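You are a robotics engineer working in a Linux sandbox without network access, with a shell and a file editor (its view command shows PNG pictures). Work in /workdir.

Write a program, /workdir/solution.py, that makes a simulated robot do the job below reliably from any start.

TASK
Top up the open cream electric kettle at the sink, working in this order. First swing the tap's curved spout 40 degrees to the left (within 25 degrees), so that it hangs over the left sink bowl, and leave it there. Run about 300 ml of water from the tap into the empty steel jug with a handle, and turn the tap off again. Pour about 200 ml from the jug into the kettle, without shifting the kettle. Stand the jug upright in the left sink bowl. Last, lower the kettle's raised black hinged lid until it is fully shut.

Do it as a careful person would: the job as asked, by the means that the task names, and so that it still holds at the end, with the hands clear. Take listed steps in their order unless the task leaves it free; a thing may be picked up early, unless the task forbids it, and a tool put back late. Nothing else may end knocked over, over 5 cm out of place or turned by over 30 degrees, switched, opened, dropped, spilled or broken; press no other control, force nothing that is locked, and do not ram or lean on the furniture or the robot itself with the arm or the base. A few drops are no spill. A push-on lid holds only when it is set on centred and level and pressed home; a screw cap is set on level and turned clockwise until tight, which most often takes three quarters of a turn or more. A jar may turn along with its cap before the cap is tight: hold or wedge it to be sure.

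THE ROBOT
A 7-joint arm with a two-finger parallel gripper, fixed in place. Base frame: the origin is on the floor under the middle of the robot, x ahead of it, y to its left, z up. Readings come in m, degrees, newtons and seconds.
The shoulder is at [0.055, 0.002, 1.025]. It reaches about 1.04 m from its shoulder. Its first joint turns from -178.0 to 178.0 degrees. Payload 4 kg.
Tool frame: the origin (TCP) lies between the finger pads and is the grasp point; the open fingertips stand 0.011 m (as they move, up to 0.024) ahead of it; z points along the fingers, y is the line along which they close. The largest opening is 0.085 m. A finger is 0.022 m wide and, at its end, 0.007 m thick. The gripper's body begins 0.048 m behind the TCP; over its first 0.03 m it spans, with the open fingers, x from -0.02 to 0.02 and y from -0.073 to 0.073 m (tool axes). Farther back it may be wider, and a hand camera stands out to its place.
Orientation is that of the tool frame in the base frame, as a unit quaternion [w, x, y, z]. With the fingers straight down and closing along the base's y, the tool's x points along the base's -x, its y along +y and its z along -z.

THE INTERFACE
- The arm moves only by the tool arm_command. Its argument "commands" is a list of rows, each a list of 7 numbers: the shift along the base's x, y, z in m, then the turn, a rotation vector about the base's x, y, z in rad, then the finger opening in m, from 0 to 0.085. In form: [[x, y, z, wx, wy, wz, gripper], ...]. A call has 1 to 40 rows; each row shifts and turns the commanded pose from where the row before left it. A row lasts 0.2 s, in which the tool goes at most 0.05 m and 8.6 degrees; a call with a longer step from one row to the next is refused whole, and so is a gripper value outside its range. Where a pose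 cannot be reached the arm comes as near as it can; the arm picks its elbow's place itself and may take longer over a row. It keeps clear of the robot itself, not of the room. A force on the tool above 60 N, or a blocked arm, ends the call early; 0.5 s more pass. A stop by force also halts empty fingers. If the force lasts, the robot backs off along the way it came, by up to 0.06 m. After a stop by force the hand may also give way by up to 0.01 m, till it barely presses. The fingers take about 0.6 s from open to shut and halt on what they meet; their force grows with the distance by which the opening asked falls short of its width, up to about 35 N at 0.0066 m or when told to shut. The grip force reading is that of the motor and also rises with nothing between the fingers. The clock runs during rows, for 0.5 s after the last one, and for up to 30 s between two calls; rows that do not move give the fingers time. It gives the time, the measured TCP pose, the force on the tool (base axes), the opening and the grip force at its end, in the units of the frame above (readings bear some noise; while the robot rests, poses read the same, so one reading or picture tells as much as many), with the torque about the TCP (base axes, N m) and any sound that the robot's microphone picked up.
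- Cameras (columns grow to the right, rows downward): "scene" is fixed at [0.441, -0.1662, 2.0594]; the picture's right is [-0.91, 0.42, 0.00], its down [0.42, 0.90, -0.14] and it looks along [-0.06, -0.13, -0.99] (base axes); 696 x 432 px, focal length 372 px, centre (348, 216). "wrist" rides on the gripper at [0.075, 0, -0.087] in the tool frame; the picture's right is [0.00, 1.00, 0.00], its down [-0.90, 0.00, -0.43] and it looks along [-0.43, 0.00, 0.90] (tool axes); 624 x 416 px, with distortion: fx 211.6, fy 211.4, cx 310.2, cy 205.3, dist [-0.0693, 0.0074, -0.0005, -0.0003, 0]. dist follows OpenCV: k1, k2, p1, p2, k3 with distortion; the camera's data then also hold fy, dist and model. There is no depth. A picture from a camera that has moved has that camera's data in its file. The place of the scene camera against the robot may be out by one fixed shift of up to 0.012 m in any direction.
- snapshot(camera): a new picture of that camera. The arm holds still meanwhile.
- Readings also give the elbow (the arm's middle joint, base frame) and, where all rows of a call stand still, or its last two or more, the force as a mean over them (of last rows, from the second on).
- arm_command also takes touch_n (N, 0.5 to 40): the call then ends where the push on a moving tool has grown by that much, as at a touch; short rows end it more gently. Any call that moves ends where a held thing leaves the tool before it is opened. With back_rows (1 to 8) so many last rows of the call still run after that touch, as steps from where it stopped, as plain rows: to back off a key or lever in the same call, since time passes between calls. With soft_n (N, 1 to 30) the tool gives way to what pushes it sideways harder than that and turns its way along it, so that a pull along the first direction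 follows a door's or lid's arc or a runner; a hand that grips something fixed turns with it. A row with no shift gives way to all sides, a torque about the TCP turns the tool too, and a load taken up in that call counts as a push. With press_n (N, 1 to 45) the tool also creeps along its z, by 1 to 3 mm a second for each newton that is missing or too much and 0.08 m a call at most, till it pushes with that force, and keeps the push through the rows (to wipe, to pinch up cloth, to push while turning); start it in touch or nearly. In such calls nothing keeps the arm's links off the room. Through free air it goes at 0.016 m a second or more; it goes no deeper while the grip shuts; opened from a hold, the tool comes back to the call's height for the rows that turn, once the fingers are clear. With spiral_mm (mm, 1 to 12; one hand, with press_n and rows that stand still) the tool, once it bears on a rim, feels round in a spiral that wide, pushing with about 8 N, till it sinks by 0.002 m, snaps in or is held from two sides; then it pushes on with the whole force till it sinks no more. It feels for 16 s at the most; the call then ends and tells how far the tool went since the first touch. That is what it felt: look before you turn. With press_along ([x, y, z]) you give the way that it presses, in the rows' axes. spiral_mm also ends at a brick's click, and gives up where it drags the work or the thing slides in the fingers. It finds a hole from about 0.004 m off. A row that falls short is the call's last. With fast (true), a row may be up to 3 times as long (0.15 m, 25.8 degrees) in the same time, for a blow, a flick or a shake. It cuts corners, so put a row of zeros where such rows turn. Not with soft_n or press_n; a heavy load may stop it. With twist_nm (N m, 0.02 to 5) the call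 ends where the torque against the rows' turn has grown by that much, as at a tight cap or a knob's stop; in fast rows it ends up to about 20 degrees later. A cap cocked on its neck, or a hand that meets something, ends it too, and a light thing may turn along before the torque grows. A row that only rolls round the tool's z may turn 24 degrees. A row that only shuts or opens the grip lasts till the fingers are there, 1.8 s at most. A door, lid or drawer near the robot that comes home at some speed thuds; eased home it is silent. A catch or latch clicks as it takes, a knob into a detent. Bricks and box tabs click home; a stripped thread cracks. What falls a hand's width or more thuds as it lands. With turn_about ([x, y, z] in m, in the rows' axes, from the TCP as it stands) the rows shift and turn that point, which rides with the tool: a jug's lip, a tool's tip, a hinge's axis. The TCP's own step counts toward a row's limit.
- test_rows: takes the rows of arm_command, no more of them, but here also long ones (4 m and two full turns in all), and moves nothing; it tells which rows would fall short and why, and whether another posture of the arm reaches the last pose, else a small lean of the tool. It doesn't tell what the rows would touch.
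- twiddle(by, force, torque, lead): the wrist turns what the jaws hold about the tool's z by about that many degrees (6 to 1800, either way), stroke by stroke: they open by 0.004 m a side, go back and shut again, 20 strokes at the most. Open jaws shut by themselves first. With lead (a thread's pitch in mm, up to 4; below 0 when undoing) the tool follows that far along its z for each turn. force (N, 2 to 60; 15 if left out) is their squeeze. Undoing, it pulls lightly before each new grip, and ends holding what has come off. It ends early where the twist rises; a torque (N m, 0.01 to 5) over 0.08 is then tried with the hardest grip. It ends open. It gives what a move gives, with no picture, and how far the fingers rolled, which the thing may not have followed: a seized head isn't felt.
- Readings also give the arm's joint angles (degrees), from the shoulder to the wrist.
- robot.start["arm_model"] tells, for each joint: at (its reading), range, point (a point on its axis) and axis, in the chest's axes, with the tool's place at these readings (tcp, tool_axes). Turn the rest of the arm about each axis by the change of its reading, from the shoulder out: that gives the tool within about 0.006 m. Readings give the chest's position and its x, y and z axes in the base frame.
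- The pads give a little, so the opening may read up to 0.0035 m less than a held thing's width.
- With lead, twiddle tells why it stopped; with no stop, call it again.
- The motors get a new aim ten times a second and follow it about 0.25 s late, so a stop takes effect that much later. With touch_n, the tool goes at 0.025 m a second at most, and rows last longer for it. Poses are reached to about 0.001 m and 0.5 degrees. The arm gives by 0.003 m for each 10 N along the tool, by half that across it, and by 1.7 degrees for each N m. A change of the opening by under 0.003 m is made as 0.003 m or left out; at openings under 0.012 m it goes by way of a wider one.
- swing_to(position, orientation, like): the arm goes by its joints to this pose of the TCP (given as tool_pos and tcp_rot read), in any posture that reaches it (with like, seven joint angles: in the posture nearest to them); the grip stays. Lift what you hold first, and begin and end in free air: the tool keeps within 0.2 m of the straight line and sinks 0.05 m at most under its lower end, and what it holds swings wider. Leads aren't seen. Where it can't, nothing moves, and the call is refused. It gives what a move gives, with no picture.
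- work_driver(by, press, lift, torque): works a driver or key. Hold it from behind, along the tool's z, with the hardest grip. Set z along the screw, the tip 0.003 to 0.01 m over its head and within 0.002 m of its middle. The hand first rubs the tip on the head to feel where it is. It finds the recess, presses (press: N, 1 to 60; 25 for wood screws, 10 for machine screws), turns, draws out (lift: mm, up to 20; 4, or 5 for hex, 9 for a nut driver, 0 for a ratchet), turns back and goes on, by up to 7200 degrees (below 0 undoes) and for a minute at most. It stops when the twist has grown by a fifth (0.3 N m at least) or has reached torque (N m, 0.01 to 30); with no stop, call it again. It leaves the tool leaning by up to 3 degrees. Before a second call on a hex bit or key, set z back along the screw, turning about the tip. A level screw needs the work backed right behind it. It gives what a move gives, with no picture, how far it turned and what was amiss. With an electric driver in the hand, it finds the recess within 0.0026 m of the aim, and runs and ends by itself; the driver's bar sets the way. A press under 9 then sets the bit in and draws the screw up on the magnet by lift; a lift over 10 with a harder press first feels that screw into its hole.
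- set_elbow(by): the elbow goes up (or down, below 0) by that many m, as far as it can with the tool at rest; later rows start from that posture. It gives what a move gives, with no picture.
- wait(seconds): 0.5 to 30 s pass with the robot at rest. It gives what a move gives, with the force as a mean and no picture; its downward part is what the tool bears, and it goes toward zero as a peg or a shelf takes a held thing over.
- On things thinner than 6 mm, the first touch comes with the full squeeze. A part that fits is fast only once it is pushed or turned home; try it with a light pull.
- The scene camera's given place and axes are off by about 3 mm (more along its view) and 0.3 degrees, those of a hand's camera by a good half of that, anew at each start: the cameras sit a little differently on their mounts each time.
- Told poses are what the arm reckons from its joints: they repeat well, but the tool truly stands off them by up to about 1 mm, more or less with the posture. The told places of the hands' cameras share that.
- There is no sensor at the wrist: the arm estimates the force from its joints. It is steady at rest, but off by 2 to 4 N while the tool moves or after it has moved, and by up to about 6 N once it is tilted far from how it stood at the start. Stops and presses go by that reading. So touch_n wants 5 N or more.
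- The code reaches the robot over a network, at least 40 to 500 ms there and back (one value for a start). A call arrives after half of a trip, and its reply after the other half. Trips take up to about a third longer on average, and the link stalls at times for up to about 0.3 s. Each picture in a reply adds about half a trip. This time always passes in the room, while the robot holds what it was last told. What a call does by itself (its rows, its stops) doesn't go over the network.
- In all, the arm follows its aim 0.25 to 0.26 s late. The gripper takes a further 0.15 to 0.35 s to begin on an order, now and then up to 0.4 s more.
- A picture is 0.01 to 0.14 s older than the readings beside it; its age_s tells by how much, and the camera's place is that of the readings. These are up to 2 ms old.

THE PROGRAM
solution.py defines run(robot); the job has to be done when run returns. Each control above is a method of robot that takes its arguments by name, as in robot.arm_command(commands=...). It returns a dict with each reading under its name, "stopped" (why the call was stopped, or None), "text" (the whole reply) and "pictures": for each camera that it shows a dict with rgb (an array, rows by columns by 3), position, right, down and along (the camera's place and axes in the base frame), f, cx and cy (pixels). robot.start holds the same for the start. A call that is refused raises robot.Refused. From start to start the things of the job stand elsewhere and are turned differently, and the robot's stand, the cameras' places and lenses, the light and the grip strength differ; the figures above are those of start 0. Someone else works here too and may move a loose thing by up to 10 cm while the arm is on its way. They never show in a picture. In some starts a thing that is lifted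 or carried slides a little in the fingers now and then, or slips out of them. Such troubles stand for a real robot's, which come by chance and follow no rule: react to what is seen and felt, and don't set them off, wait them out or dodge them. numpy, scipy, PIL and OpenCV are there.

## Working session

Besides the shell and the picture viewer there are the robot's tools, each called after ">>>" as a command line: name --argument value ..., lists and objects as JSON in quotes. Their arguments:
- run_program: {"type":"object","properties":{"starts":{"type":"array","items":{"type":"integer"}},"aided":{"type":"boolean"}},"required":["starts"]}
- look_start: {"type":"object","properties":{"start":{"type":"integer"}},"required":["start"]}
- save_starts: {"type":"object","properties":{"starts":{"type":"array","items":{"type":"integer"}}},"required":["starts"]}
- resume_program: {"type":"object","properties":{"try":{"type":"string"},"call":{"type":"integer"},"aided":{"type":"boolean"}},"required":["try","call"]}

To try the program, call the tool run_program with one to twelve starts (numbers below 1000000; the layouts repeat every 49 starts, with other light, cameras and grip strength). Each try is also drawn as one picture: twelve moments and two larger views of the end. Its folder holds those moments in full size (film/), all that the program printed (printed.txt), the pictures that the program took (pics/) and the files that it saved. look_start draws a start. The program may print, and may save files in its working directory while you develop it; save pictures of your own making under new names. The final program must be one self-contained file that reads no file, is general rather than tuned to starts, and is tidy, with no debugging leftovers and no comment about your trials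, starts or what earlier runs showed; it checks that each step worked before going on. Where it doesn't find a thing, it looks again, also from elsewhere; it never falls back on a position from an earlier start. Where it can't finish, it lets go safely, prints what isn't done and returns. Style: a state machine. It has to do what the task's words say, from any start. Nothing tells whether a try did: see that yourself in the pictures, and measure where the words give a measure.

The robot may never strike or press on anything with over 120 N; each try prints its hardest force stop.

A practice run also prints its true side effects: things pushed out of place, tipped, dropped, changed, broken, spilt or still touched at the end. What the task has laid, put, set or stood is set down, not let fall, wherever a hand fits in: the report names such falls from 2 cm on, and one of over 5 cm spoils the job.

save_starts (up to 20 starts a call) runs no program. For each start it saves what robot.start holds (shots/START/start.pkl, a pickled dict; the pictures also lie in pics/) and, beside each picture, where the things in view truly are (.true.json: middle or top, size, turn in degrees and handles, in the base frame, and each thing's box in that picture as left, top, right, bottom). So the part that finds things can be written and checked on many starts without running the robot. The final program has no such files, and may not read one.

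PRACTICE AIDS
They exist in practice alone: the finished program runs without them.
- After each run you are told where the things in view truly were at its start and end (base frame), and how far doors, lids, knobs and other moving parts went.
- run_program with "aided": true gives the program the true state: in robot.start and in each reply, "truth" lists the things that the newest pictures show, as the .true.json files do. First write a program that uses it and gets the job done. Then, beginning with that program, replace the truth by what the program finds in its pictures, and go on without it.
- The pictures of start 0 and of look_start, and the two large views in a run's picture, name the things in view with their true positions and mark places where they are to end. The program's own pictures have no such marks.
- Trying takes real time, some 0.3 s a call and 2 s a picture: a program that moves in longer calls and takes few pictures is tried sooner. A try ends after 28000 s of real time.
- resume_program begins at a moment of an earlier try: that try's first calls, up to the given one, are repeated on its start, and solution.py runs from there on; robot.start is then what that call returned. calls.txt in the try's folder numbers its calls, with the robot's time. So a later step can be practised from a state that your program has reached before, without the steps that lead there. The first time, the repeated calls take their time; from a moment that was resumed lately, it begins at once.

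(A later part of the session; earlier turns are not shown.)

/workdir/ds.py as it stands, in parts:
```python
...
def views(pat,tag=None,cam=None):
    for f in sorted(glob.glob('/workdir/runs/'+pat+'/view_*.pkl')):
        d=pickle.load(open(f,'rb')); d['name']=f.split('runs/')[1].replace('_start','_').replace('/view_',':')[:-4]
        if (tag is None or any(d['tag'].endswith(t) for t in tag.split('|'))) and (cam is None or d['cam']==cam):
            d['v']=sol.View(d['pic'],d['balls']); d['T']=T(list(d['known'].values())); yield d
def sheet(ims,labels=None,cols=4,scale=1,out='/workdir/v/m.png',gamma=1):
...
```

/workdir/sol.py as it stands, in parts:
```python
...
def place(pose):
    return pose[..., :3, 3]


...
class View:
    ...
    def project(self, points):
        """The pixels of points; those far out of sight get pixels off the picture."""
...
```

>>> run_program --starts '[100,101,102,103,104,105,106,107,108,109,83,85]' --aided true

```text
start 100: the program ran to its end; ended at 30 s after 10 calls; force stops 0; side effects: none; picture: runs/013_start100/film.png
truly, at the start (base frame, m): tap spout middle [0.46, -0.584, 1.193], turned to 0.0 degrees (shut 0.0, open 75.0); steel jug middle [0.735, -0.05, 0.96], turned -63.0 degrees; kettle middle [0.236, -0.759, 0.743], turned -154.0 degrees; left sink bowl top [0.474, -0.311, 0.645], turned -135.0 degrees; kettle lid middle [0.217, -0.769, 0.901], turned to 81.8 degrees (shut 0.0, open 82.0)
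truly, at the end (base frame, m): tap spout middle [0.46, -0.584, 1.193], turned to 0.0 degrees (shut 0.0, open 75.0); steel jug middle [0.735, -0.05, 0.96], turned -63.0 degrees; kettle middle [0.236, -0.759, 0.743], turned -154.0 degrees; left sink bowl top [0.474, -0.311, 0.645], turned -135.0 degrees; kettle lid middle [0.217, -0.769, 0.901], turned to 81.8 degrees (shut 0.0, open 82.0); tap lever middle [0.476, -0.641, 0.967], turned to 0.0 degrees (shut 0.0, open 50.0); washing-up liquid bottle middle [0.496, -0.758, 1.01], turned -129.0 degrees; spray head middle [0.381, -0.482, 1.056], turned to 10.0 degrees (shut 0.0, open 30.0); bottle cap middle [0.496, -0.758, 1.13], turned -129.0 degrees; kettle switch middle [0.172, -0.683, 0.667], turned to 0.0 degrees (shut 0.0, open 14.0)
truly, parts that move: tap spout turns from 0 (shut) to 75 (open) degrees: 0 at the start, 0 to 0 on the way, 0 at the end; kettle lid turns from 0 (shut) to 82 (open) degrees: 81.8 at the start, 81.8 to 81.8 on the way, 81.8 at the end; teal tongs arm turns from -3 (shut) to 4 (open) degrees: -3 at the start, -3 to -3 on the way, -3 at the end; tongs arm turns from 0 (shut) to 20 (open) degrees: -0 at the start, -0 to -0 on the way, -0 at the end; spray head turns from 0 (shut) to 30 (open) degrees: 10 at the start, 10 to 10 on the way, 10 at the end; tap lever turns from 0 (shut) to 50 (open) degrees: 0 at the start, 0 to 0 on the way, 0 at the end; kettle switch turns from 0 (shut) to 14 (open) degrees: 0 at the start, 0 to 0 on the way, 0 at the end

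start 101: the program ran to its end; ended at 33 s after 11 calls; force stops 0; side effects: none; picture: runs/013_start101/film.png
truly, at the start (base frame, m): tap spout middle [0.46, -0.584, 1.193], turned to 0.0 degrees (shut 0.0, open 75.0); steel jug middle [0.829, 0.073, 0.96], turned -52.0 degrees; kettle middle [0.153, -0.561, 0.743], turned 30.0 degrees; left sink bowl top [0.474, -0.311, 0.645], turned -135.0 degrees; kettle lid middle [0.172, -0.55, 0.901], turned to 81.8 degrees (shut 0.0, open 82.0)
truly, at the end (base frame, m): tap spout middle [0.46, -0.584, 1.193], turned to 0.0 degrees (shut 0.0, open 75.0); steel jug middle [0.829, 0.073, 0.96], turned -52.0 degrees; kettle middle [0.153, -0.561, 0.743], turned 30.0 degrees; left sink bowl top [0.474, -0.311, 0.645], turned -135.0 degrees; kettle lid middle [0.172, -0.55, 0.901], turned to 81.8 degrees (shut 0.0, open 82.0); spray head middle [0.381, -0.482, 1.056], turned to 10.0 degrees (shut 0.0, open 30.0); kettle switch middle [0.222, -0.633, 0.667], turned to 0.0 degrees (shut 0.0, open 14.0); tap lever middle [0.476, -0.641, 0.967], turned to 0.0 degrees (shut 0.0, open 50.0); washing-up liquid bottle middle [0.487, -0.767, 1.01], turned -129.0 degrees
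truly, parts that move: tap spout turns from 0 (shut) to 75 (open) degrees: 0 at the start, 0 to 0 on the way, 0 at the end; kettle lid turns from 0 (shut) to 82 (open) degrees: 81.8 at the start, 81.8 to 81.8 on the way, 81.8 at the end; teal tongs arm turns from -3 (shut) to 4 (open) degrees: -3 at the start, -3 to -3 on the way, -3 at the end; tongs arm turns from 0 (shut) to 20 (open) degrees: -0 at the start, -0 to -0 on the way, -0 at the end; spray head turns from 0 (shut) to 30 (open) degrees: 10 at the start, 10 to 10 on the way, 10 at the end; tap lever turns from 0 (shut) to 50 (open) degrees: 0 at the start, 0 to 0 on the way, 0 at the end; kettle switch turns from 0 (shut) to 14 (open) degrees: 0 at the start, 0 to 0 on the way, 0 at the end

start 102: the program ran to its end; ended at 34 s after 10 calls; force stops 0; side effects: none; picture: runs/013_start102/film.png
truly, at the start (base frame, m): tap spout middle [0.46, -0.584, 1.193], turned to 0.0 degrees (shut 0.0, open 75.0); steel jug middle [0.691, -0.12, 0.96], turned 91.0 degrees; kettle middle [0.108, -0.566, 0.743], turned 143.0 degrees; left sink bowl top [0.474, -0.311, 0.645], turned -135.0 degrees; kettle lid middle [0.09, -0.554, 0.901], turned to 81.8 degrees (shut 0.0, open 82.0)
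truly, at the end (base frame, m): tap spout middle [0.46, -0.584, 1.193], turned to 0.0 degrees (shut 0.0, open 75.0); steel jug middle [0.691, -0.12, 0.96], turned 91.0 degrees; kettle middle [0.108, -0.566, 0.743], turned 143.0 degrees; left sink bowl top [0.474, -0.311, 0.645], turned -135.0 degrees; kettle lid middle [0.09, -0.554, 0.901], turned to 81.8 degrees (shut 0.0, open 82.0); spray head middle [0.381, -0.482, 1.056], turned to 10.0 degrees (shut 0.0, open 30.0); kettle switch middle [0.147, -0.475, 0.667], turned to 0.0 degrees (shut 0.0, open 14.0); tap lever middle [0.476, -0.641, 0.967], turned to 0.0 degrees (shut 0.0, open 50.0); washing-up liquid bottle middle [0.443, -0.811, 1.01], turned -129.0 degrees; bottle cap middle [0.443, -0.811, 1.13], turned -129.0 degrees
truly, parts that move: tap spout turns from 0 (shut) to 75 (open) degrees: 0 at the start, 0 to 0 on the way, 0 at the end; kettle lid turns from 0 (shut) to 82 (open) degrees: 81.8 at the start, 81.8 to 81.8 on the way, 81.8 at the end; spray head turns from 0 (shut) to 30 (open) degrees: 10 at the start, 10 to 10 on the way, 10 at the end; teal tongs arm turns from -3 (shut) to 4 (open) degrees: -3 at the start, -3 to -3 on the way, -3 at the end; tongs arm turns from 0 (shut) to 20 (open) degrees: -0 at the start, -0 to -0 on the way, -0 at the end; tap lever turns from 0 (shut) to 50 (open) degrees: 0 at the start, 0 to 0 on the way, 0 at the end; kettle switch turns from 0 (shut) to 14 (open) degrees: 0 at the start, 0 to 0 on the way, 0 at the end

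start 103: the program ran to its end; ended at 36 s after 10 calls; force stops 0; side effects: none; picture: runs/013_start103/film.png
truly, at the start (base frame, m): tap spout middle [0.425, -0.549, 1.193], turned to 0.0 degrees (shut 0.0, open 75.0); steel jug middle [0.612, -0.078, 0.96], turned 118.0 degrees; kettle middle [0.2, -0.634, 0.743], turned -16.0 degrees; left sink bowl top [0.438, -0.276, 0.645], turned -135.0 degrees; kettle lid middle [0.221, -0.64, 0.901], turned to 81.8 degrees (shut 0.0, open 82.0)
truly, at the end (base frame, m): tap spout middle [0.425, -0.549, 1.193], turned to 0.0 degrees (shut 0.0, open 75.0); steel jug middle [0.612, -0.078, 0.96], turned 118.0 degrees; kettle middle [0.2, -0.634, 0.743], turned -16.0 degrees; left sink bowl top [0.438, -0.276, 0.645], turned -135.0 degrees; kettle lid middle [0.221, -0.64, 0.901], turned to 81.8 degrees (shut 0.0, open 82.0); spray head middle [0.346, -0.446, 1.056], turned to 10.0 degrees (shut 0.0, open 30.0); tap lever middle [0.44, -0.606, 0.967], turned to 0.0 degrees (shut 0.0, open 50.0); washing-up liquid bottle middle [0.404, -0.78, 1.01], turned -129.0 degrees; bottle cap middle [0.404, -0.78, 1.13], turned -129.0 degrees; kettle switch middle [0.195, -0.733, 0.667], turned to 0.0 degrees (shut 0.0, open 14.0)
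truly, parts that move: tap spout turns from 0 (shut) to 75 (open) degrees: 0 at the start, 0 to 0 on the way, 0 at the end; kettle lid turns from 0 (shut) to 82 (open) degrees: 81.8 at the start, 81.8 to 81.8 on the way, 81.8 at the end; spray head turns from 0 (shut) to 30 (open) degrees: 10 at the start, 10 to 10 on the way, 10 at the end; teal tongs arm turns from -3 (shut) to 4 (open) degrees: -3 at the start, -3 to -3 on the way, -3 at the end; tongs arm turns from 0 (shut) to 20 (open) degrees: -0 at the start, -0 to -0 on the way, -0 at the end; tap lever turns from 0 (shut) to 50 (open) degrees: 0 at the start, 0 to 0 on the way, 0 at the end; kettle switch turns from 0 (shut) to 14 (open) degrees: 0 at the start, 0 to 0 on the way, 0 at the end

start 104: the program ran to its end; ended at 31 s after 10 calls; force stops 0; side effects: none; picture: runs/013_start104/film.png
truly, at the start (base frame, m): tap spout middle [0.495, -0.549, 1.193], turned to 0.0 degrees (shut 0.0, open 75.0); steel jug middle [0.723, -0.072, 0.96], turned -55.0 degrees; kettle middle [0.12, -0.598, 0.743], turned 146.0 degrees; left sink bowl top [0.509, -0.276, 0.645], turned -135.0 degrees; kettle lid middle [0.101, -0.586, 0.901], turned to 81.8 degrees (shut 0.0, open 82.0)
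truly, at the end (base frame, m): tap spout middle [0.495, -0.549, 1.193], turned to 0.0 degrees (shut 0.0, open 75.0); steel jug middle [0.723, -0.072, 0.96], turned -55.0 degrees; kettle middle [0.12, -0.598, 0.743], turned 146.0 degrees; left sink bowl top [0.509, -0.276, 0.645], turned -135.0 degrees; kettle lid middle [0.101, -0.586, 0.901], turned to 81.8 degrees (shut 0.0, open 82.0); spray head middle [0.416, -0.446, 1.056], turned to 10.0 degrees (shut 0.0, open 30.0); kettle switch middle [0.153, -0.504, 0.667], turned to 0.0 degrees (shut 0.0, open 14.0); tap lever middle [0.511, -0.606, 0.967], turned to 0.0 degrees (shut 0.0, open 50.0); washing-up liquid bottle middle [0.53, -0.724, 1.01], turned -129.0 degrees; bottle cap middle [0.53, -0.724, 1.13], turned -129.0 degrees
truly, parts that move: tap spout turns from 0 (shut) to 75 (open) degrees: 0 at the start, 0 to 0 on the way, 0 at the end; kettle lid turns from 0 (shut) to 82 (open) degrees: 81.8 at the start, 81.8 to 81.8 on the way, 81.8 at the end; teal tongs arm turns from -3 (shut) to 4 (open) degrees: -3 at the start, -3 to -3 on the way, -3 at the end; tongs arm turns from 0 (shut) to 20 (open) degrees: -0 at the start, -0 to -0 on the way, -0 at the end; spray head turns from 0 (shut) to 30 (open) degrees: 10 at the start, 10 to 10 on the way, 10 at the end; tap lever turns from 0 (shut) to 50 (open) degrees: 0 at the start, 0 to 0 on the way, 0 at the end; kettle switch turns from 0 (shut) to 14 (open) degrees: 0 at the start, 0 to 0 on the way, 0 at the end

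start 105: the program ran to its end; ended at 29 s after 10 calls; force stops 0; side effects: none; picture: runs/013_start105/film.png
truly, at the start (base frame, m): tap spout middle [0.495, -0.62, 1.193], turned to 0.0 degrees (shut 0.0, open 75.0); steel jug middle [0.744, -0.065, 0.96], turned -60.0 degrees; kettle middle [0.253, -0.662, 0.743], turned -63.0 degrees; left sink bowl top [0.509, -0.346, 0.645], turned -135.0 degrees; kettle lid middle [0.264, -0.681, 0.901], turned to 81.8 degrees (shut 0.0, open 82.0)
truly, at the end (base frame, m): tap spout middle [0.495, -0.62, 1.193], turned to 0.0 degrees (shut 0.0, open 75.0); steel jug middle [0.744, -0.065, 0.96], turned -60.0 degrees; kettle middle [0.253, -0.662, 0.743], turned -63.0 degrees; left sink bowl top [0.509, -0.346, 0.645], turned -135.0 degrees; kettle lid middle [0.264, -0.681, 0.901], turned to 81.8 degrees (shut 0.0, open 82.0); spray head middle [0.416, -0.517, 1.056], turned to 10.0 degrees (shut 0.0, open 30.0); tap lever middle [0.511, -0.676, 0.967], turned to 0.0 degrees (shut 0.0, open 50.0); washing-up liquid bottle middle [0.477, -0.848, 1.01], turned -129.0 degrees; kettle switch middle [0.179, -0.727, 0.667], turned to 0.0 degrees (shut 0.0, open 14.0); bottle cap middle [0.477, -0.848, 1.13], turned -129.0 degrees
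truly, parts that move: tap spout turns from 0 (shut) to 75 (open) degrees: 0 at the start, 0 to 0 on the way, 0 at the end; kettle lid turns from 0 (shut) to 82 (open) degrees: 81.8 at the start, 81.8 to 81.8 on the way, 81.8 at the end; teal tongs arm turns from -3 (shut) to 4 (open) degrees: -3 at the start, -3 to -3 on the way, -3 at the end; tongs arm turns from 0 (shut) to 20 (open) degrees: -0 at the start, -0 to -0 on the way, -0 at the end; spray head turns from 0 (shut) to 30 (open) degrees: 10 at the start, 10 to 10 on the way, 10 at the end; tap lever turns from 0 (shut) to 50 (open) degrees: 0 at the start, 0 to 0 on the way, 0 at the end; kettle switch turns from 0 (shut) to 14 (open) degrees: 0 at the start, 0 to 0 on the way, 0 at the end

start 106: the program ran to its end; ended at 34 s after 9 calls; force stops 0; side effects: none; picture: runs/013_start106/film.png
truly, at the start (base frame, m): tap spout middle [0.46, -0.513, 1.193], turned to 0.0 degrees (shut 0.0, open 75.0); steel jug middle [0.761, 0.064, 0.96], turned -32.0 degrees; kettle middle [0.26, -0.6, 0.743], turned 50.0 degrees; left sink bowl top [0.474, -0.24, 0.645], turned -135.0 degrees; kettle lid middle [0.273, -0.583, 0.901], turned to 81.8 degrees (shut 0.0, open 82.0); drain tray middle [0.866, -0.002, 0.923], turned -130.0 degrees; teal tongs arm middle [0.834, -0.206, 1.047], turned to -3.0 degrees (shut -3.0, open 4.0)
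truly, at the end (base frame, m): tap spout middle [0.46, -0.513, 1.193], turned to 0.0 degrees (shut 0.0, open 75.0); steel jug middle [0.761, 0.064, 0.96], turned -32.0 degrees; kettle middle [0.26, -0.6, 0.743], turned 50.0 degrees; left sink bowl top [0.474, -0.24, 0.645], turned -135.0 degrees; kettle lid middle [0.273, -0.583, 0.901], turned to 81.8 degrees (shut 0.0, open 82.0); spray head middle [0.381, -0.411, 1.056], turned to 10.0 degrees (shut 0.0, open 30.0); tap lever middle [0.476, -0.57, 0.967], turned to 0.0 degrees (shut 0.0, open 50.0); washing-up liquid bottle middle [0.499, -0.684, 1.01], turned -129.0 degrees; bottle cap middle [0.499, -0.684, 1.13], turned -129.0 degrees; kettle switch middle [0.349, -0.643, 0.667], turned to 0.0 degrees (shut 0.0, open 14.0)
truly, parts that move: tap spout turns from 0 (shut) to 75 (open) degrees: 0 at the start, 0 to 0 on the way, 0 at the end; kettle lid turns from 0 (shut) to 82 (open) degrees: 81.8 at the start, 81.8 to 81.8 on the way, 81.8 at the end; teal tongs arm turns from -3 (shut) to 4 (open) degrees: -3 at the start, -3 to -3 on the way, -3 at the end; tongs arm turns from 0 (shut) to 20 (open) degrees: -0 at the start, -0 to -0 on the way, -0 at the end; spray head turns from 0 (shut) to 30 (open) degrees: 10 at the start, 10 to 10 on the way, 10 at the end; tap lever turns from 0 (shut) to 50 (open) degrees: 0 at the start, 0 to 0 on the way, 0 at the end; kettle switch turns from 0 (shut) to 14 (open) degrees: 0 at the start, 0 to 0 on the way, 0 at the end

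start 107: the program ran to its end; ended at 30 s after 10 calls; force stops 0; side effects: none; picture: runs/013_start107/film.png
truly, at the start (base frame, m): tap spout middle [0.389, -0.584, 1.193], turned to 0.0 degrees (shut 0.0, open 75.0); steel jug middle [0.741, -0.032, 0.96], turned 152.0 degrees; kettle middle [0.119, -0.606, 0.743], turned 86.0 degrees; left sink bowl top [0.403, -0.311, 0.645], turned -135.0 degrees; kettle lid middle [0.12, -0.584, 0.901], turned to 81.8 degrees (shut 0.0, open 82.0); drain tray middle [0.738, -0.129, 0.923], turned -130.0 degrees
truly, at the end (base frame, m): tap spout middle [0.389, -0.584, 1.193], turned to 0.0 degrees (shut 0.0, open 75.0); steel jug middle [0.741, -0.032, 0.96], turned 152.0 degrees; kettle middle [0.119, -0.606, 0.743], turned 86.0 degrees; left sink bowl top [0.403, -0.311, 0.645], turned -135.0 degrees; kettle lid middle [0.12, -0.584, 0.901], turned to 81.8 degrees (shut 0.0, open 82.0); spray head middle [0.31, -0.482, 1.056], turned to 10.0 degrees (shut 0.0, open 30.0); tap lever middle [0.405, -0.641, 0.967], turned to 0.0 degrees (shut 0.0, open 50.0); washing-up liquid bottle middle [0.373, -0.811, 1.01], turned -129.0 degrees; kettle switch middle [0.217, -0.589, 0.667], turned to 0.0 degrees (shut 0.0, open 14.0); bottle cap middle [0.373, -0.811, 1.13], turned -129.0 degrees
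truly, parts that move: tap spout turns from 0 (shut) to 75 (open) degrees: 0 at the start, 0 to 0 on the way, 0 at the end; kettle lid turns from 0 (shut) to 82 (open) degrees: 81.8 at the start, 81.8 to 81.8 on the way, 81.8 at the end; teal tongs arm turns from -3 (shut) to 4 (open) degrees: -3 at the start, -3 to -3 on the way, -3 at the end; tongs arm turns from 0 (shut) to 20 (open) degrees: -0 at the start, -0 to -0 on the way, -0 at the end; spray head turns from 0 (shut) to 30 (open) degrees: 10 at the start, 10 to 10 on the way, 10 at the end; tap lever turns from 0 (shut) to 50 (open) degrees: 0 at the start, 0 to 0 on the way, 0 at the end; kettle switch turns from 0 (shut) to 14 (open) degrees: 0 at the start, 0 to 0 on the way, 0 at the end

start 108: the program ran to its end; ended at 37 s after 11 calls; force stops 0; side effects: none; picture: runs/013_start108/film.png
truly, at the start (base frame, m): tap spout middle [0.495, -0.549, 1.193], turned to 0.0 degrees (shut 0.0, open 75.0); steel jug middle [0.818, 0.031, 0.96], turned 25.0 degrees; kettle middle [0.264, -0.716, 0.743], turned -122.0 degrees; left sink bowl top [0.509, -0.276, 0.645], turned -135.0 degrees; kettle lid middle [0.253, -0.735, 0.901], turned to 81.8 degrees (shut 0.0, open 82.0)
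truly, at the end (base frame, m): tap spout middle [0.495, -0.549, 1.193], turned to 0.0 degrees (shut 0.0, open 75.0); steel jug middle [0.818, 0.031, 0.96], turned 25.0 degrees; kettle middle [0.264, -0.716, 0.743], turned -122.0 degrees; left sink bowl top [0.509, -0.276, 0.645], turned -135.0 degrees; kettle lid middle [0.253, -0.735, 0.901], turned to 81.8 degrees (shut 0.0, open 82.0); tap lever middle [0.511, -0.606, 0.967], turned to 0.0 degrees (shut 0.0, open 50.0); spray head middle [0.416, -0.446, 1.056], turned to 10.0 degrees (shut 0.0, open 30.0); washing-up liquid bottle middle [0.522, -0.733, 1.01], turned -129.0 degrees; bottle cap middle [0.522, -0.733, 1.13], turned -129.0 degrees; kettle switch middle [0.169, -0.685, 0.667], turned to 0.0 degrees (shut 0.0, open 14.0)
truly, parts that move: tap spout turns from 0 (shut) to 75 (open) degrees: 0 at the start, 0 to 0 on the way, 0 at the end; kettle lid turns from 0 (shut) to 82 (open) degrees: 81.8 at the start, 81.8 to 81.8 on the way, 81.8 at the end; spray head turns from 0 (shut) to 30 (open) degrees: 10 at the start, 10 to 10 on the way, 10 at the end; teal tongs arm turns from -3 (shut) to 4 (open) degrees: -3 at the start, -3 to -3 on the way, -3 at the end; tongs arm turns from 0 (shut) to 20 (open) degrees: -0 at the start, -0 to -0 on the way, -0 at the end; tap lever turns from 0 (shut) to 50 (open) degrees: 0 at the start, 0 to 0 on the way, 0 at the end; kettle switch turns from 0 (shut) to 14 (open) degrees: 0 at the start, 0 to 0 on the way, 0 at the end

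start 109: the program ran to its end; ended at 31 s after 10 calls; force stops 0; side effects: none; picture: runs/013_start109/film.png
truly, at the start (base frame, m): tap spout middle [0.46, -0.655, 1.193], turned to 0.0 degrees (shut 0.0, open 75.0); steel jug middle [0.839, -0.127, 0.96], turned -145.0 degrees; kettle middle [0.132, -0.718, 0.743], turned 15.0 degrees; left sink bowl top [0.474, -0.382, 0.645], turned -135.0 degrees; kettle lid middle [0.152, -0.712, 0.901], turned to 81.8 degrees (shut 0.0, open 82.0)
truly, at the end (base frame, m): tap spout middle [0.46, -0.655, 1.193], turned to 0.0 degrees (shut 0.0, open 75.0); steel jug middle [0.839, -0.127, 0.96], turned -145.0 degrees; kettle middle [0.132, -0.718, 0.743], turned 15.0 degrees; left sink bowl top [0.474, -0.382, 0.645], turned -135.0 degrees; kettle lid middle [0.152, -0.712, 0.901], turned to 81.8 degrees (shut 0.0, open 82.0); spray head middle [0.381, -0.552, 1.056], turned to 10.0 degrees (shut 0.0, open 30.0); kettle switch middle [0.18, -0.805, 0.667], turned to 0.0 degrees (shut 0.0, open 14.0); tap lever middle [0.476, -0.712, 0.967], turned to 0.0 degrees (shut 0.0, open 50.0); washing-up liquid bottle middle [0.442, -0.883, 1.01], turned -129.0 degrees; bottle cap middle [0.442, -0.883, 1.13], turned -129.0 degrees
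truly, parts that move: tap spout turns from 0 (shut) to 75 (open) degrees: 0 at the start, 0 to 0 on the way, 0 at the end; kettle lid turns from 0 (shut) to 82 (open) degrees: 81.8 at the start, 81.8 to 81.8 on the way, 81.8 at the end; teal tongs arm turns from -3 (shut) to 4 (open) degrees: -3 at the start, -3 to -3 on the way, -3 at the end; tongs arm turns from 0 (shut) to 20 (open) degrees: -0 at the start, -0 to -0 on the way, -0 at the end; spray head turns from 0 (shut) to 30 (open) degrees: 10 at the start, 10 to 10 on the way, 10 at the end; tap lever turns from 0 (shut) to 50 (open) degrees: 0 at the start, 0 to 0 on the way, 0 at the end; kettle switch turns from 0 (shut) to 14 (open) degrees: 0 at the start, 0 to 0 on the way, 0 at the end

start 83: the program ran to its end; ended at 35 s after 9 calls; force stops 0; side effects: none; picture: runs/013_start83/film.png
truly, at the start (base frame, m): tap spout middle [0.688, -0.138, 1.193], turned to 0.0 degrees (shut 0.0, open 75.0); steel jug middle [0.521, 0.406, 0.96], turned -88.0 degrees; kettle middle [0.412, -0.385, 0.743], turned 56.0 degrees; left sink bowl top [0.505, 0.065, 0.645], turned -90.0 degrees; kettle lid middle [0.424, -0.367, 0.901], turned to 81.8 degrees (shut 0.0, open 82.0); spray head middle [0.56, -0.121, 1.056], turned to 10.0 degrees (shut 0.0, open 30.0); teal tongs arm middle [0.735, 0.263, 1.048], turned to -3.0 degrees (shut -3.0, open 4.0); teal tongs middle [0.752, 0.275, 1.042], turned -157.0 degrees; steel tongs middle [0.784, 0.208, 1.056], turned -84.0 degrees; tongs arm middle [0.78, 0.256, 1.064], turned to -0.0 degrees (shut 0.0, open 20.0); nylon ladle middle [0.788, 0.27, 0.992], turned -10.0 degrees; wooden spatula middle [0.828, 0.226, 1.102], turned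 -113.0 degrees; jar scraper middle [0.82, 0.27, 1.033], turned -94.0 degrees; melon baller middle [0.768, 0.317, 0.987], turned -66.0 degrees; tap lever middle [0.74, -0.167, 0.967], turned to 0.0 degrees (shut 0.0, open 50.0); serving spoon middle [0.779, 0.333, 1.012], turned -74.0 degrees
truly, at the end (base frame, m): tap spout middle [0.688, -0.138, 1.193], turned to 0.0 degrees (shut 0.0, open 75.0); steel jug middle [0.521, 0.406, 0.96], turned -88.0 degrees; kettle middle [0.412, -0.385, 0.743], turned 56.0 degrees; left sink bowl top [0.505, 0.065, 0.645], turned -90.0 degrees; kettle lid middle [0.424, -0.367, 0.901], turned to 81.8 degrees (shut 0.0, open 82.0); spray head middle [0.56, -0.121, 1.056], turned to 10.0 degrees (shut 0.0, open 30.0); kettle switch middle [0.506, -0.419, 0.667], turned to 0.0 degrees (shut 0.0, open 14.0); tap lever middle [0.74, -0.167, 0.967], turned to 0.0 degrees (shut 0.0, open 50.0)
truly, parts that move: tap spout turns from 0 (shut) to 75 (open) degrees: 0 at the start, 0 to 0 on the way, 0 at the end; kettle lid turns from 0 (shut) to 82 (open) degrees: 81.8 at the start, 81.8 to 81.8 on the way, 81.8 at the end; spray head turns from 0 (shut) to 30 (open) degrees: 10 at the start, 10 to 10 on the way, 10 at the end; teal tongs arm turns from -3 (shut) to 4 (open) degrees: -3 at the start, -3 to -3 on the way, -3 at the end; tongs arm turns from 0 (shut) to 20 (open) degrees: -0 at the start, -0 to -0 on the way, -0 at the end; tap lever turns from 0 (shut) to 50 (open) degrees: 0 at the start, 0 to 0 on the way, 0 at the end; kettle switch turns from 0 (shut) to 14 (open) degrees: 0 at the start, 0 to 0 on the way, 0 at the end

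start 85: the program ran to its end; ended at 37 s after 11 calls; force stops 0; side effects: none; picture: runs/013_start85/film.png
truly, at the start (base frame, m): tap spout middle [0.688, -0.088, 1.193], turned to 0.0 degrees (shut 0.0, open 75.0); steel jug middle [0.593, 0.367, 0.96], turned 2.0 degrees; kettle middle [0.624, -0.364, 0.743], turned 118.0 degrees; left sink bowl top [0.505, 0.115, 0.645], turned -90.0 degrees; kettle lid middle [0.614, -0.345, 0.901], turned to 81.8 degrees (shut 0.0, open 82.0); spray head middle [0.56, -0.071, 1.056], turned to 10.0 degrees (shut 0.0, open 30.0); tap lever middle [0.74, -0.117, 0.967], turned to 0.0 degrees (shut 0.0, open 50.0); bottle cap middle [0.837, -0.24, 1.13], turned -84.0 degrees; washing-up liquid bottle middle [0.837, -0.24, 1.01], turned -84.0 degrees
truly, at the end (base frame, m): tap spout middle [0.688, -0.088, 1.193], turned to 0.0 degrees (shut 0.0, open 75.0); steel jug middle [0.593, 0.367, 0.96], turned 2.0 degrees; kettle middle [0.624, -0.364, 0.743], turned 118.0 degrees; left sink bowl top [0.505, 0.115, 0.645], turned -90.0 degrees; kettle lid middle [0.614, -0.345, 0.901], turned to 81.8 degrees (shut 0.0, open 82.0); washing-up liquid bottle middle [0.837, -0.24, 1.01], turned -84.0 degrees; tap lever middle [0.74, -0.117, 0.967], turned to 0.0 degrees (shut 0.0, open 50.0); bottle cap middle [0.837, -0.24, 1.13], turned -84.0 degrees; spray head middle [0.56, -0.071, 1.056], turned to 10.0 degrees (shut 0.0, open 30.0); kettle switch middle [0.698, -0.298, 0.667], turned to 0.0 degrees (shut 0.0, open 14.0)
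truly, parts that move: tap spout turns from 0 (shut) to 75 (open) degrees: 0 at the start, 0 to 0 on the way, 0 at the end; kettle lid turns from 0 (shut) to 82 (open) degrees: 81.8 at the start, 81.8 to 81.8 on the way, 81.8 at the end; spray head turns from 0 (shut) to 30 (open) degrees: 10 at the start, 10 to 10 on the way, 10 at the end; tap lever turns from 0 (shut) to 50 (open) degrees: 0 at the start, 0 to 0 on the way, 0 at the end; teal tongs arm turns from -3 (shut) to 4 (open) degrees: -3 at the start, -3 to -3 on the way, -3 at the end; tongs arm turns from 0 (shut) to 20 (open) degrees: -0 at the start, -0 to -0 on the way, -0 at the end; kettle switch turns from 0 (shut) to 14 (open) degrees: 0 at the start, 0 to 0 on the way, 0 at the end
```

```bash
cd /workdir && export OMP_NUM_THREADS=1 && python3 -c "
from ds import *
L=list(views('013*','left.look_at'))
sheet([d['v'].rgb for d in L],[d['name'] for d in L],3,0.85,gamma=0.8)
L=list(views('013*','right.look_at'))
sheet([d['v'].rgb for d in L],[d['name'] for d in L],3,0.85,gamma=0.8,out='v/m2.png')
"; cat mock.py
```

```text
import pickle,json,time,sys,numpy as np
import sol
from sol import *
np.set_printoptions(precision=3,suppress=True,linewidth=200)
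def T(truth):
    d={t['name']:t for t in truth}; o={}
    if 'tap spout' in d and 'left sink bowl' in d: o['sink']=planar(*d['tap spout']['pivot'][:2],0,(d['left sink bowl']['yaw']+90)*DEG)
    if 'steel jug' in d:
        j=d['steel jug']; c=j['centre']+0.0185*heading(j['yaw']*DEG); o['jug']=planar(c[0],c[1],c[2]+0.049,j['yaw']*DEG+np.pi)
    if 'kettle' in d:
        j=d['kettle']; c=j['centre']-0.032*heading(j['yaw']*DEG); o['kettle']=planar(c[0],c[1],KETTLE_Z,j['yaw']*DEG)
    return o
def truth(s): return json.load(open(f'/workdir/shots/{s%49}/pics/000_scene.true.json'))['things']
class Mock:
    def __init__(s,k):
        s.start=pickle.load(open(f'/workdir/shots/{k}/start.pkl','rb')); s.k=Kinematics(s.start); s.q=np.radians(s.start['joint angles']); s.aim=s.k.forward(s.q)[0]; s.t=0; s.n=0; s.least=1; s.sw=0
    def read(s):
        P=s.k.forward(s.q)[0]; s.n+=1
        return {'stopped':None,'time':s.t,'tool_pos':place(P),'tcp_rot':np.roll(Rotation.from_matrix(P[:3,:3]).as_quat(),1),'joint angles':np.degrees(s.q),'finger_gap':0.007}
    def arm_command(s,commands,**k):
        for r in commands:
            assert norm(np.array(r[:3]))<=0.05 and norm(np.array(r[3:6]))<=8.6*DEG
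            p=place(s.aim)+r[:3]; s.aim=spin(r[3:6])@s.aim; s.aim[:3,3]=p; s.q=np.clip(s.k.approach(s.q,s.aim)[0],s.k.low,s.k.high); s.t+=0.2
        s.t+=0.6; return s.read()
    def swing_to(s,position,orientation,like):
        s.aim=shift(position); s.aim[:3,:3]=Rotation.from_quat(np.roll(orientation,-1)).as_matrix()
        q=s.k.approach(np.radians(like),s.aim)[0]; s.least=min(s.least,s.arm.posture_clearance(np.linspace(s.q,q,30)).min()); s.sw+=1; s.t+=1+np.abs(q-s.q).max()/0.5; s.q=q; return s.read()
def whole(k,rand=False):
    m=Mock(k); room=Room(); t=T(truth(k)); room.sink,room.jug,room.kettle=t['sink'],t['jug'],t['kettle']; m.arm=arm=Arm(m,room); log=[]; T0=time.time()
    if rand:
        r=np.random.default_rng(rand); room.kettle=room.sink@planar(r.uniform(-.39,-.12),r.uniform(-.32,-.13),KETTLE_Z,r.uniform(-3.14,3.14)); room.jug=room.sink@planar(r.uniform(-.33,-.17),r.uniform(.42,.77),1.009,r.uniform(-3.14,3.14))
    st='view'
    try:
        arm.transfer(*plan_view(arm,place(room.sink@shift([-0.25,-0.22,0.84])),0.36,5*DEG)); log.append(m.n)
        st='swing'; q,g=plan_swing(arm); arm.gap=0.06; arm.transfer(q,backed(g[0],0.08)); arm.move(*g,backed(g[-1],0.08)); room.swing=SPOUT_SWING
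        st='view2'; arm.gap=WIDE; arm.transfer(*plan_view(arm,place(room.jug),0.24,8*DEG))
        st='fetch'; spot=stream_foot(room.swing)[:2]; q,p=plan_fetch(arm,spot); arm.gap=ASTRIDE; arm.transfer(q,raised(p,OVER_RIM)); arm.move(p,raised(p,0.075)); grip=arm.grip=inverse(p)@room.jug
        st='down'; r=plan_set_down(arm,[spot]); arm.move(*r,raised(r[-1],-0.015)); room.jug=arm.aim@grip; arm.move(raised(arm.aim,0.07))
        st='v'; arm.gap=WIDE; arm.transfer(*plan_view(arm,place(room.jug),0.2,20*DEG)); st='lever'; q,pitch=plan_lever(arm,30*DEG); arm.gap=0.03; arm.transfer(q,backed(lever_grip(room,pitch,0.),0.09)); log.append(round(pitch/DEG))
        st='view3'; arm.gap=WIDE; arm.transfer(*plan_view(arm,place(room.jug),0.2,20*DEG))
        st='take'; t0=time.time(); q,p,like=plan_take(arm); log.append('%.1fs'%(time.time()-t0)); arm.gap=ASTRIDE; arm.transfer(q,raised(p,OVER_RIM)); arm.move(p,raised(p,0.04)); grip=arm.grip=inverse(p)@room.jug
        st='pour'; arm.move(*[j@inverse(grip) for j in way_up(room,yaw_of(room.jug))]); P=plan_pour(arm,like); r=P.way_there(arm.aim@grip); arm.move(*r,P.hand(40*DEG),P.hand(55*DEG),P.hand(72*DEG))
        log.append('lean %.0f drop %.3f-%.3f gam %.0f vsLid %.0f'%(180-tilt_of(p)/DEG,P.numbers[2]+P.numbers[3]/np.tan(50*DEG),P.numbers[2]+P.numbers[3]/np.tan(70*DEG),wrap(P.around-bearing(place(inverse(grip))))/DEG,wrap(P.numbers[1]-yaw_of(room.kettle))/DEG)); log.append((m.q/DEG).round())
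        arm.move(P.hand(55*DEG),P.hand(40*DEG),*r[::-1])
        st='stand'; r=plan_set_down(arm,JUG_SPOTS); arm.move(*r,raised(r[-1],-0.015)); room.jug=arm.aim@grip; arm.move(raised(arm.aim,0.07))
        log.append('end %.2f'%place(inverse(room.sink)@room.jug)[0]); st='lid'; q,r=plan_lid(arm); arm.gap=SHUT; arm.transfer(q,r[0]); arm.move(*r); log.append('lidlean %.0f'%(180-tilt_of(r[0])/DEG))
        st='ok'
    except Setback as e: log.append('FAIL '+st+': '+str(e))
    print(k,rand,'t=%.0f cpu %.1f least %.3f swings %d'%(m.t,time.time()-T0,m.least,m.sw),*log,flush=True)
if __name__=='__main__':
    for k in eval(sys.argv[1]): whole(*(k if isinstance(k,tuple) else (k,)))
```

View /workdir/v/m.png

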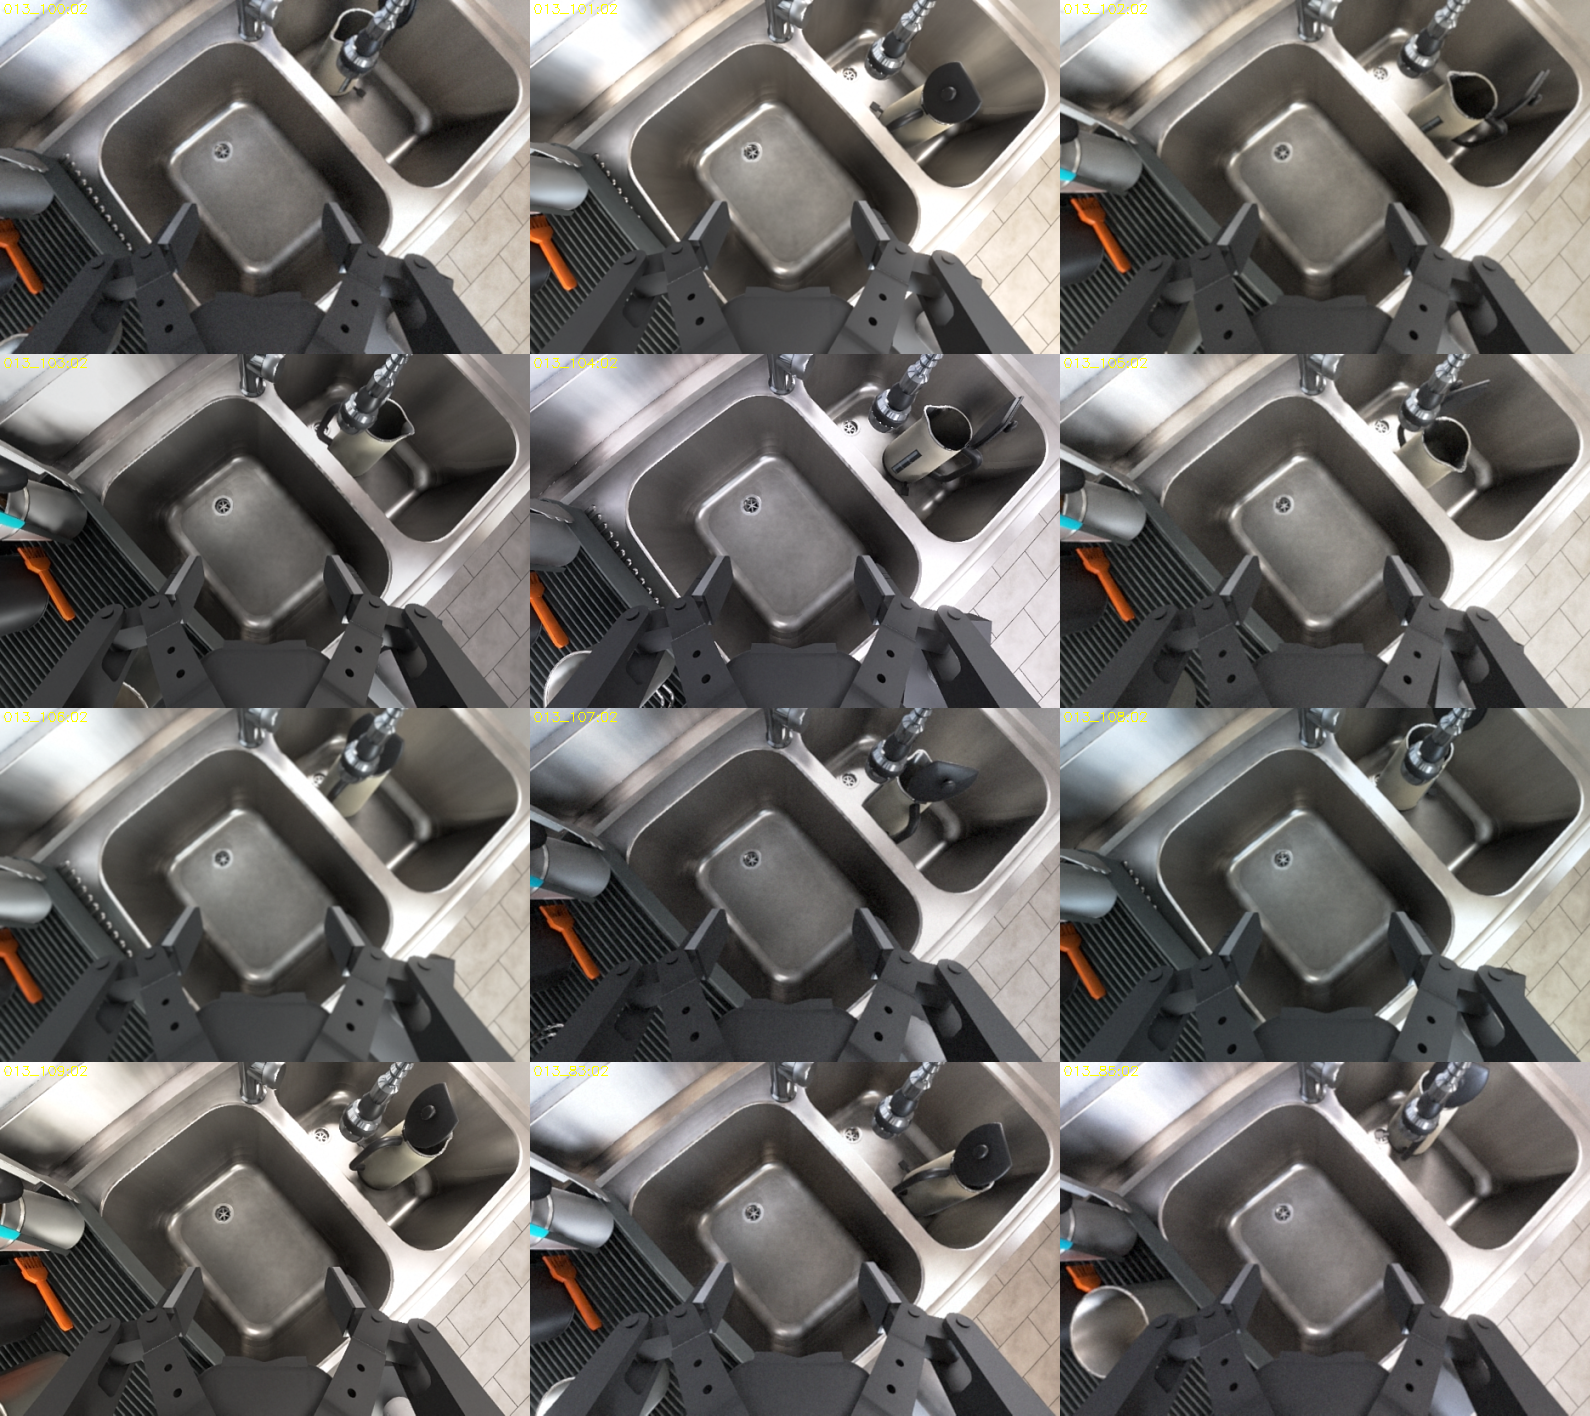

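View /workdir/v/m2.png

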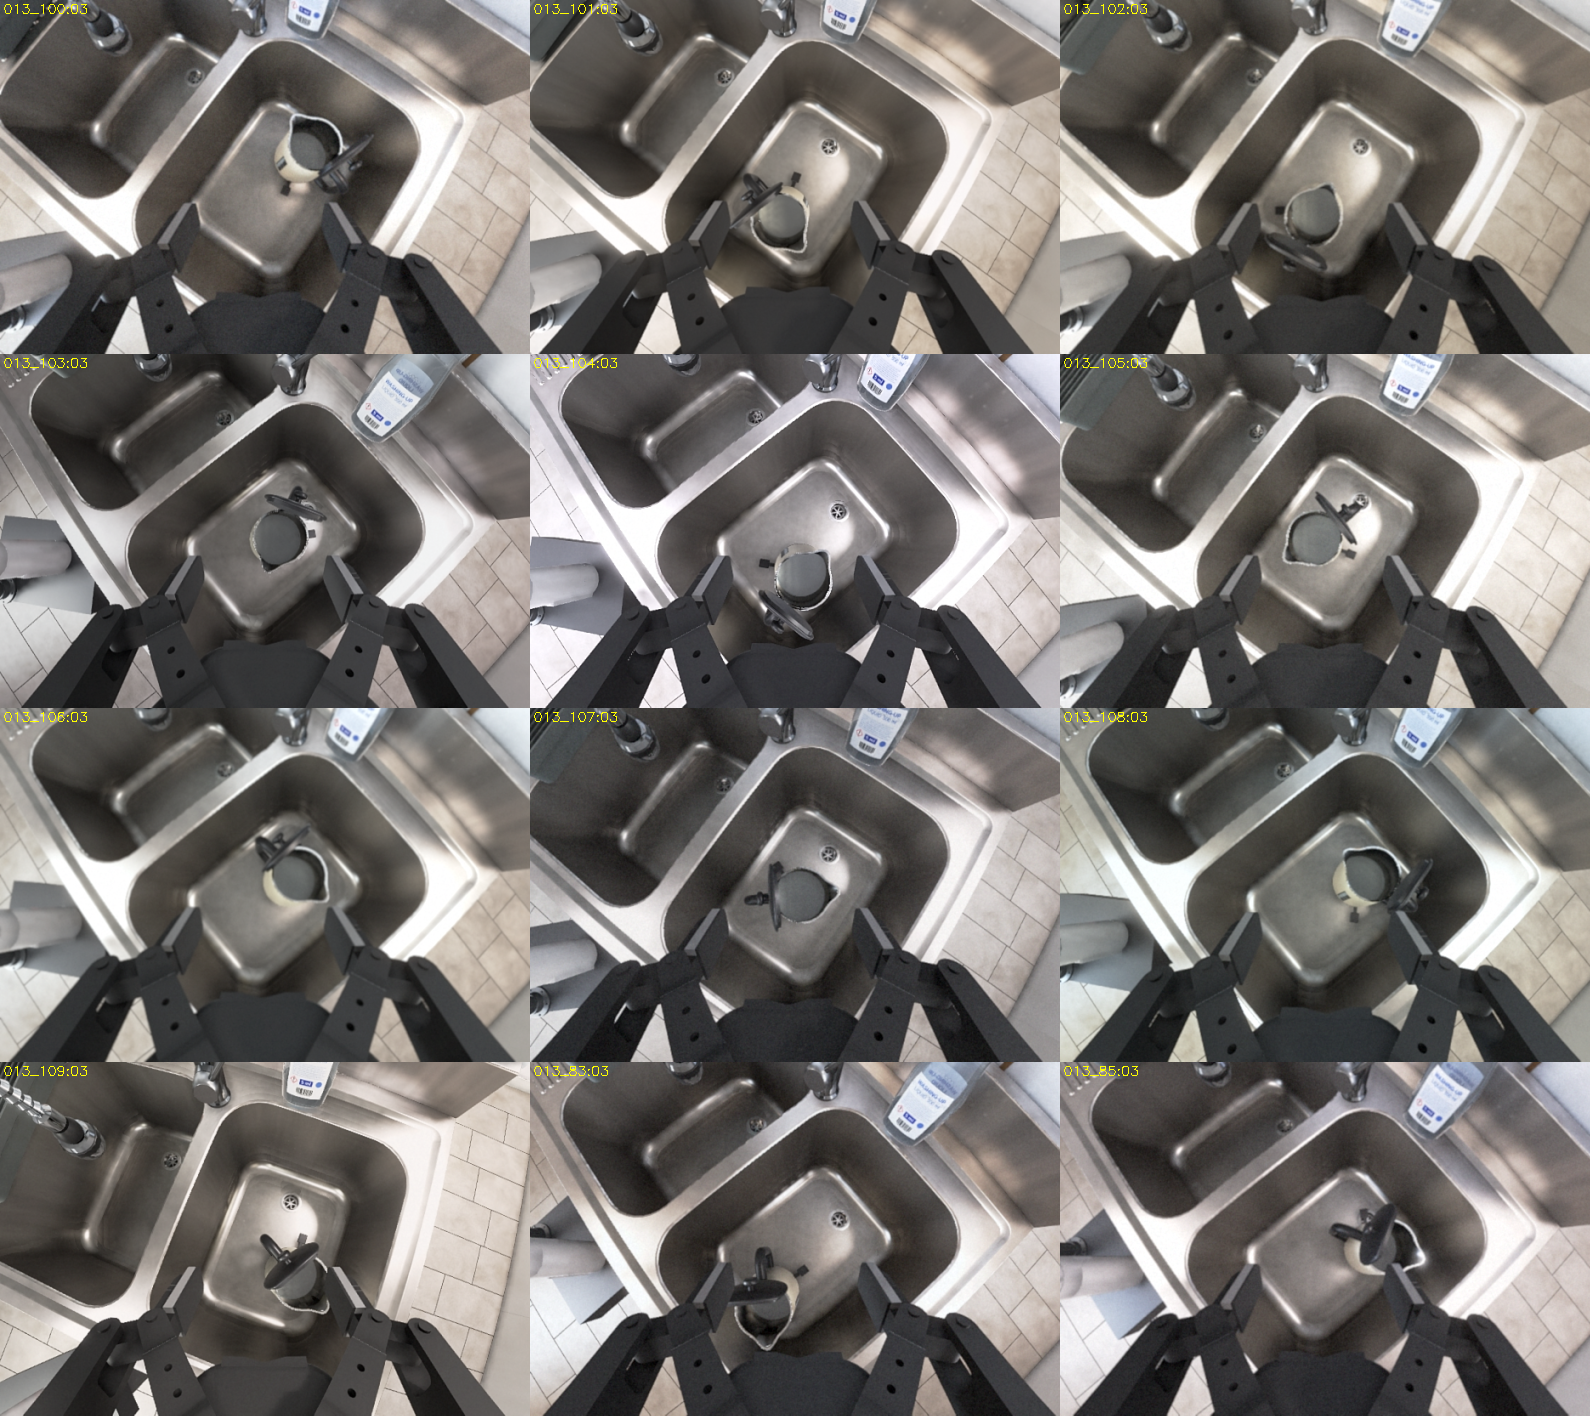

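```bash
cd /workdir && export OMP_NUM_THREADS=1 && cat >> ds.py <<'E'
def crop(v,p,half,size=260,im=None):
    im=v.rgb if im is None else im
    c=v.project(p); s=size/(2*half)
    M=np.array([[s,0,size/2-s*c[0]],[0,s,size/2-s*c[1]]]); return cv2.warpAffine(im,M,(size,size),flags=cv2.INTER_CUBIC)
E
python3 -c "
from ds import *
L=list(views('013*','kettle.look_at'))
K=list(views('013*','rack.look_at'))
sheet([crop(d['v'],place(d['T']['kettle']),105) for d in L]+[crop(d['v'],place(d['T']['jug']),105) for d in K],[d['name'] for d in L+K],6,1,gamma=0.75)
"
```

```text
(no output)
```

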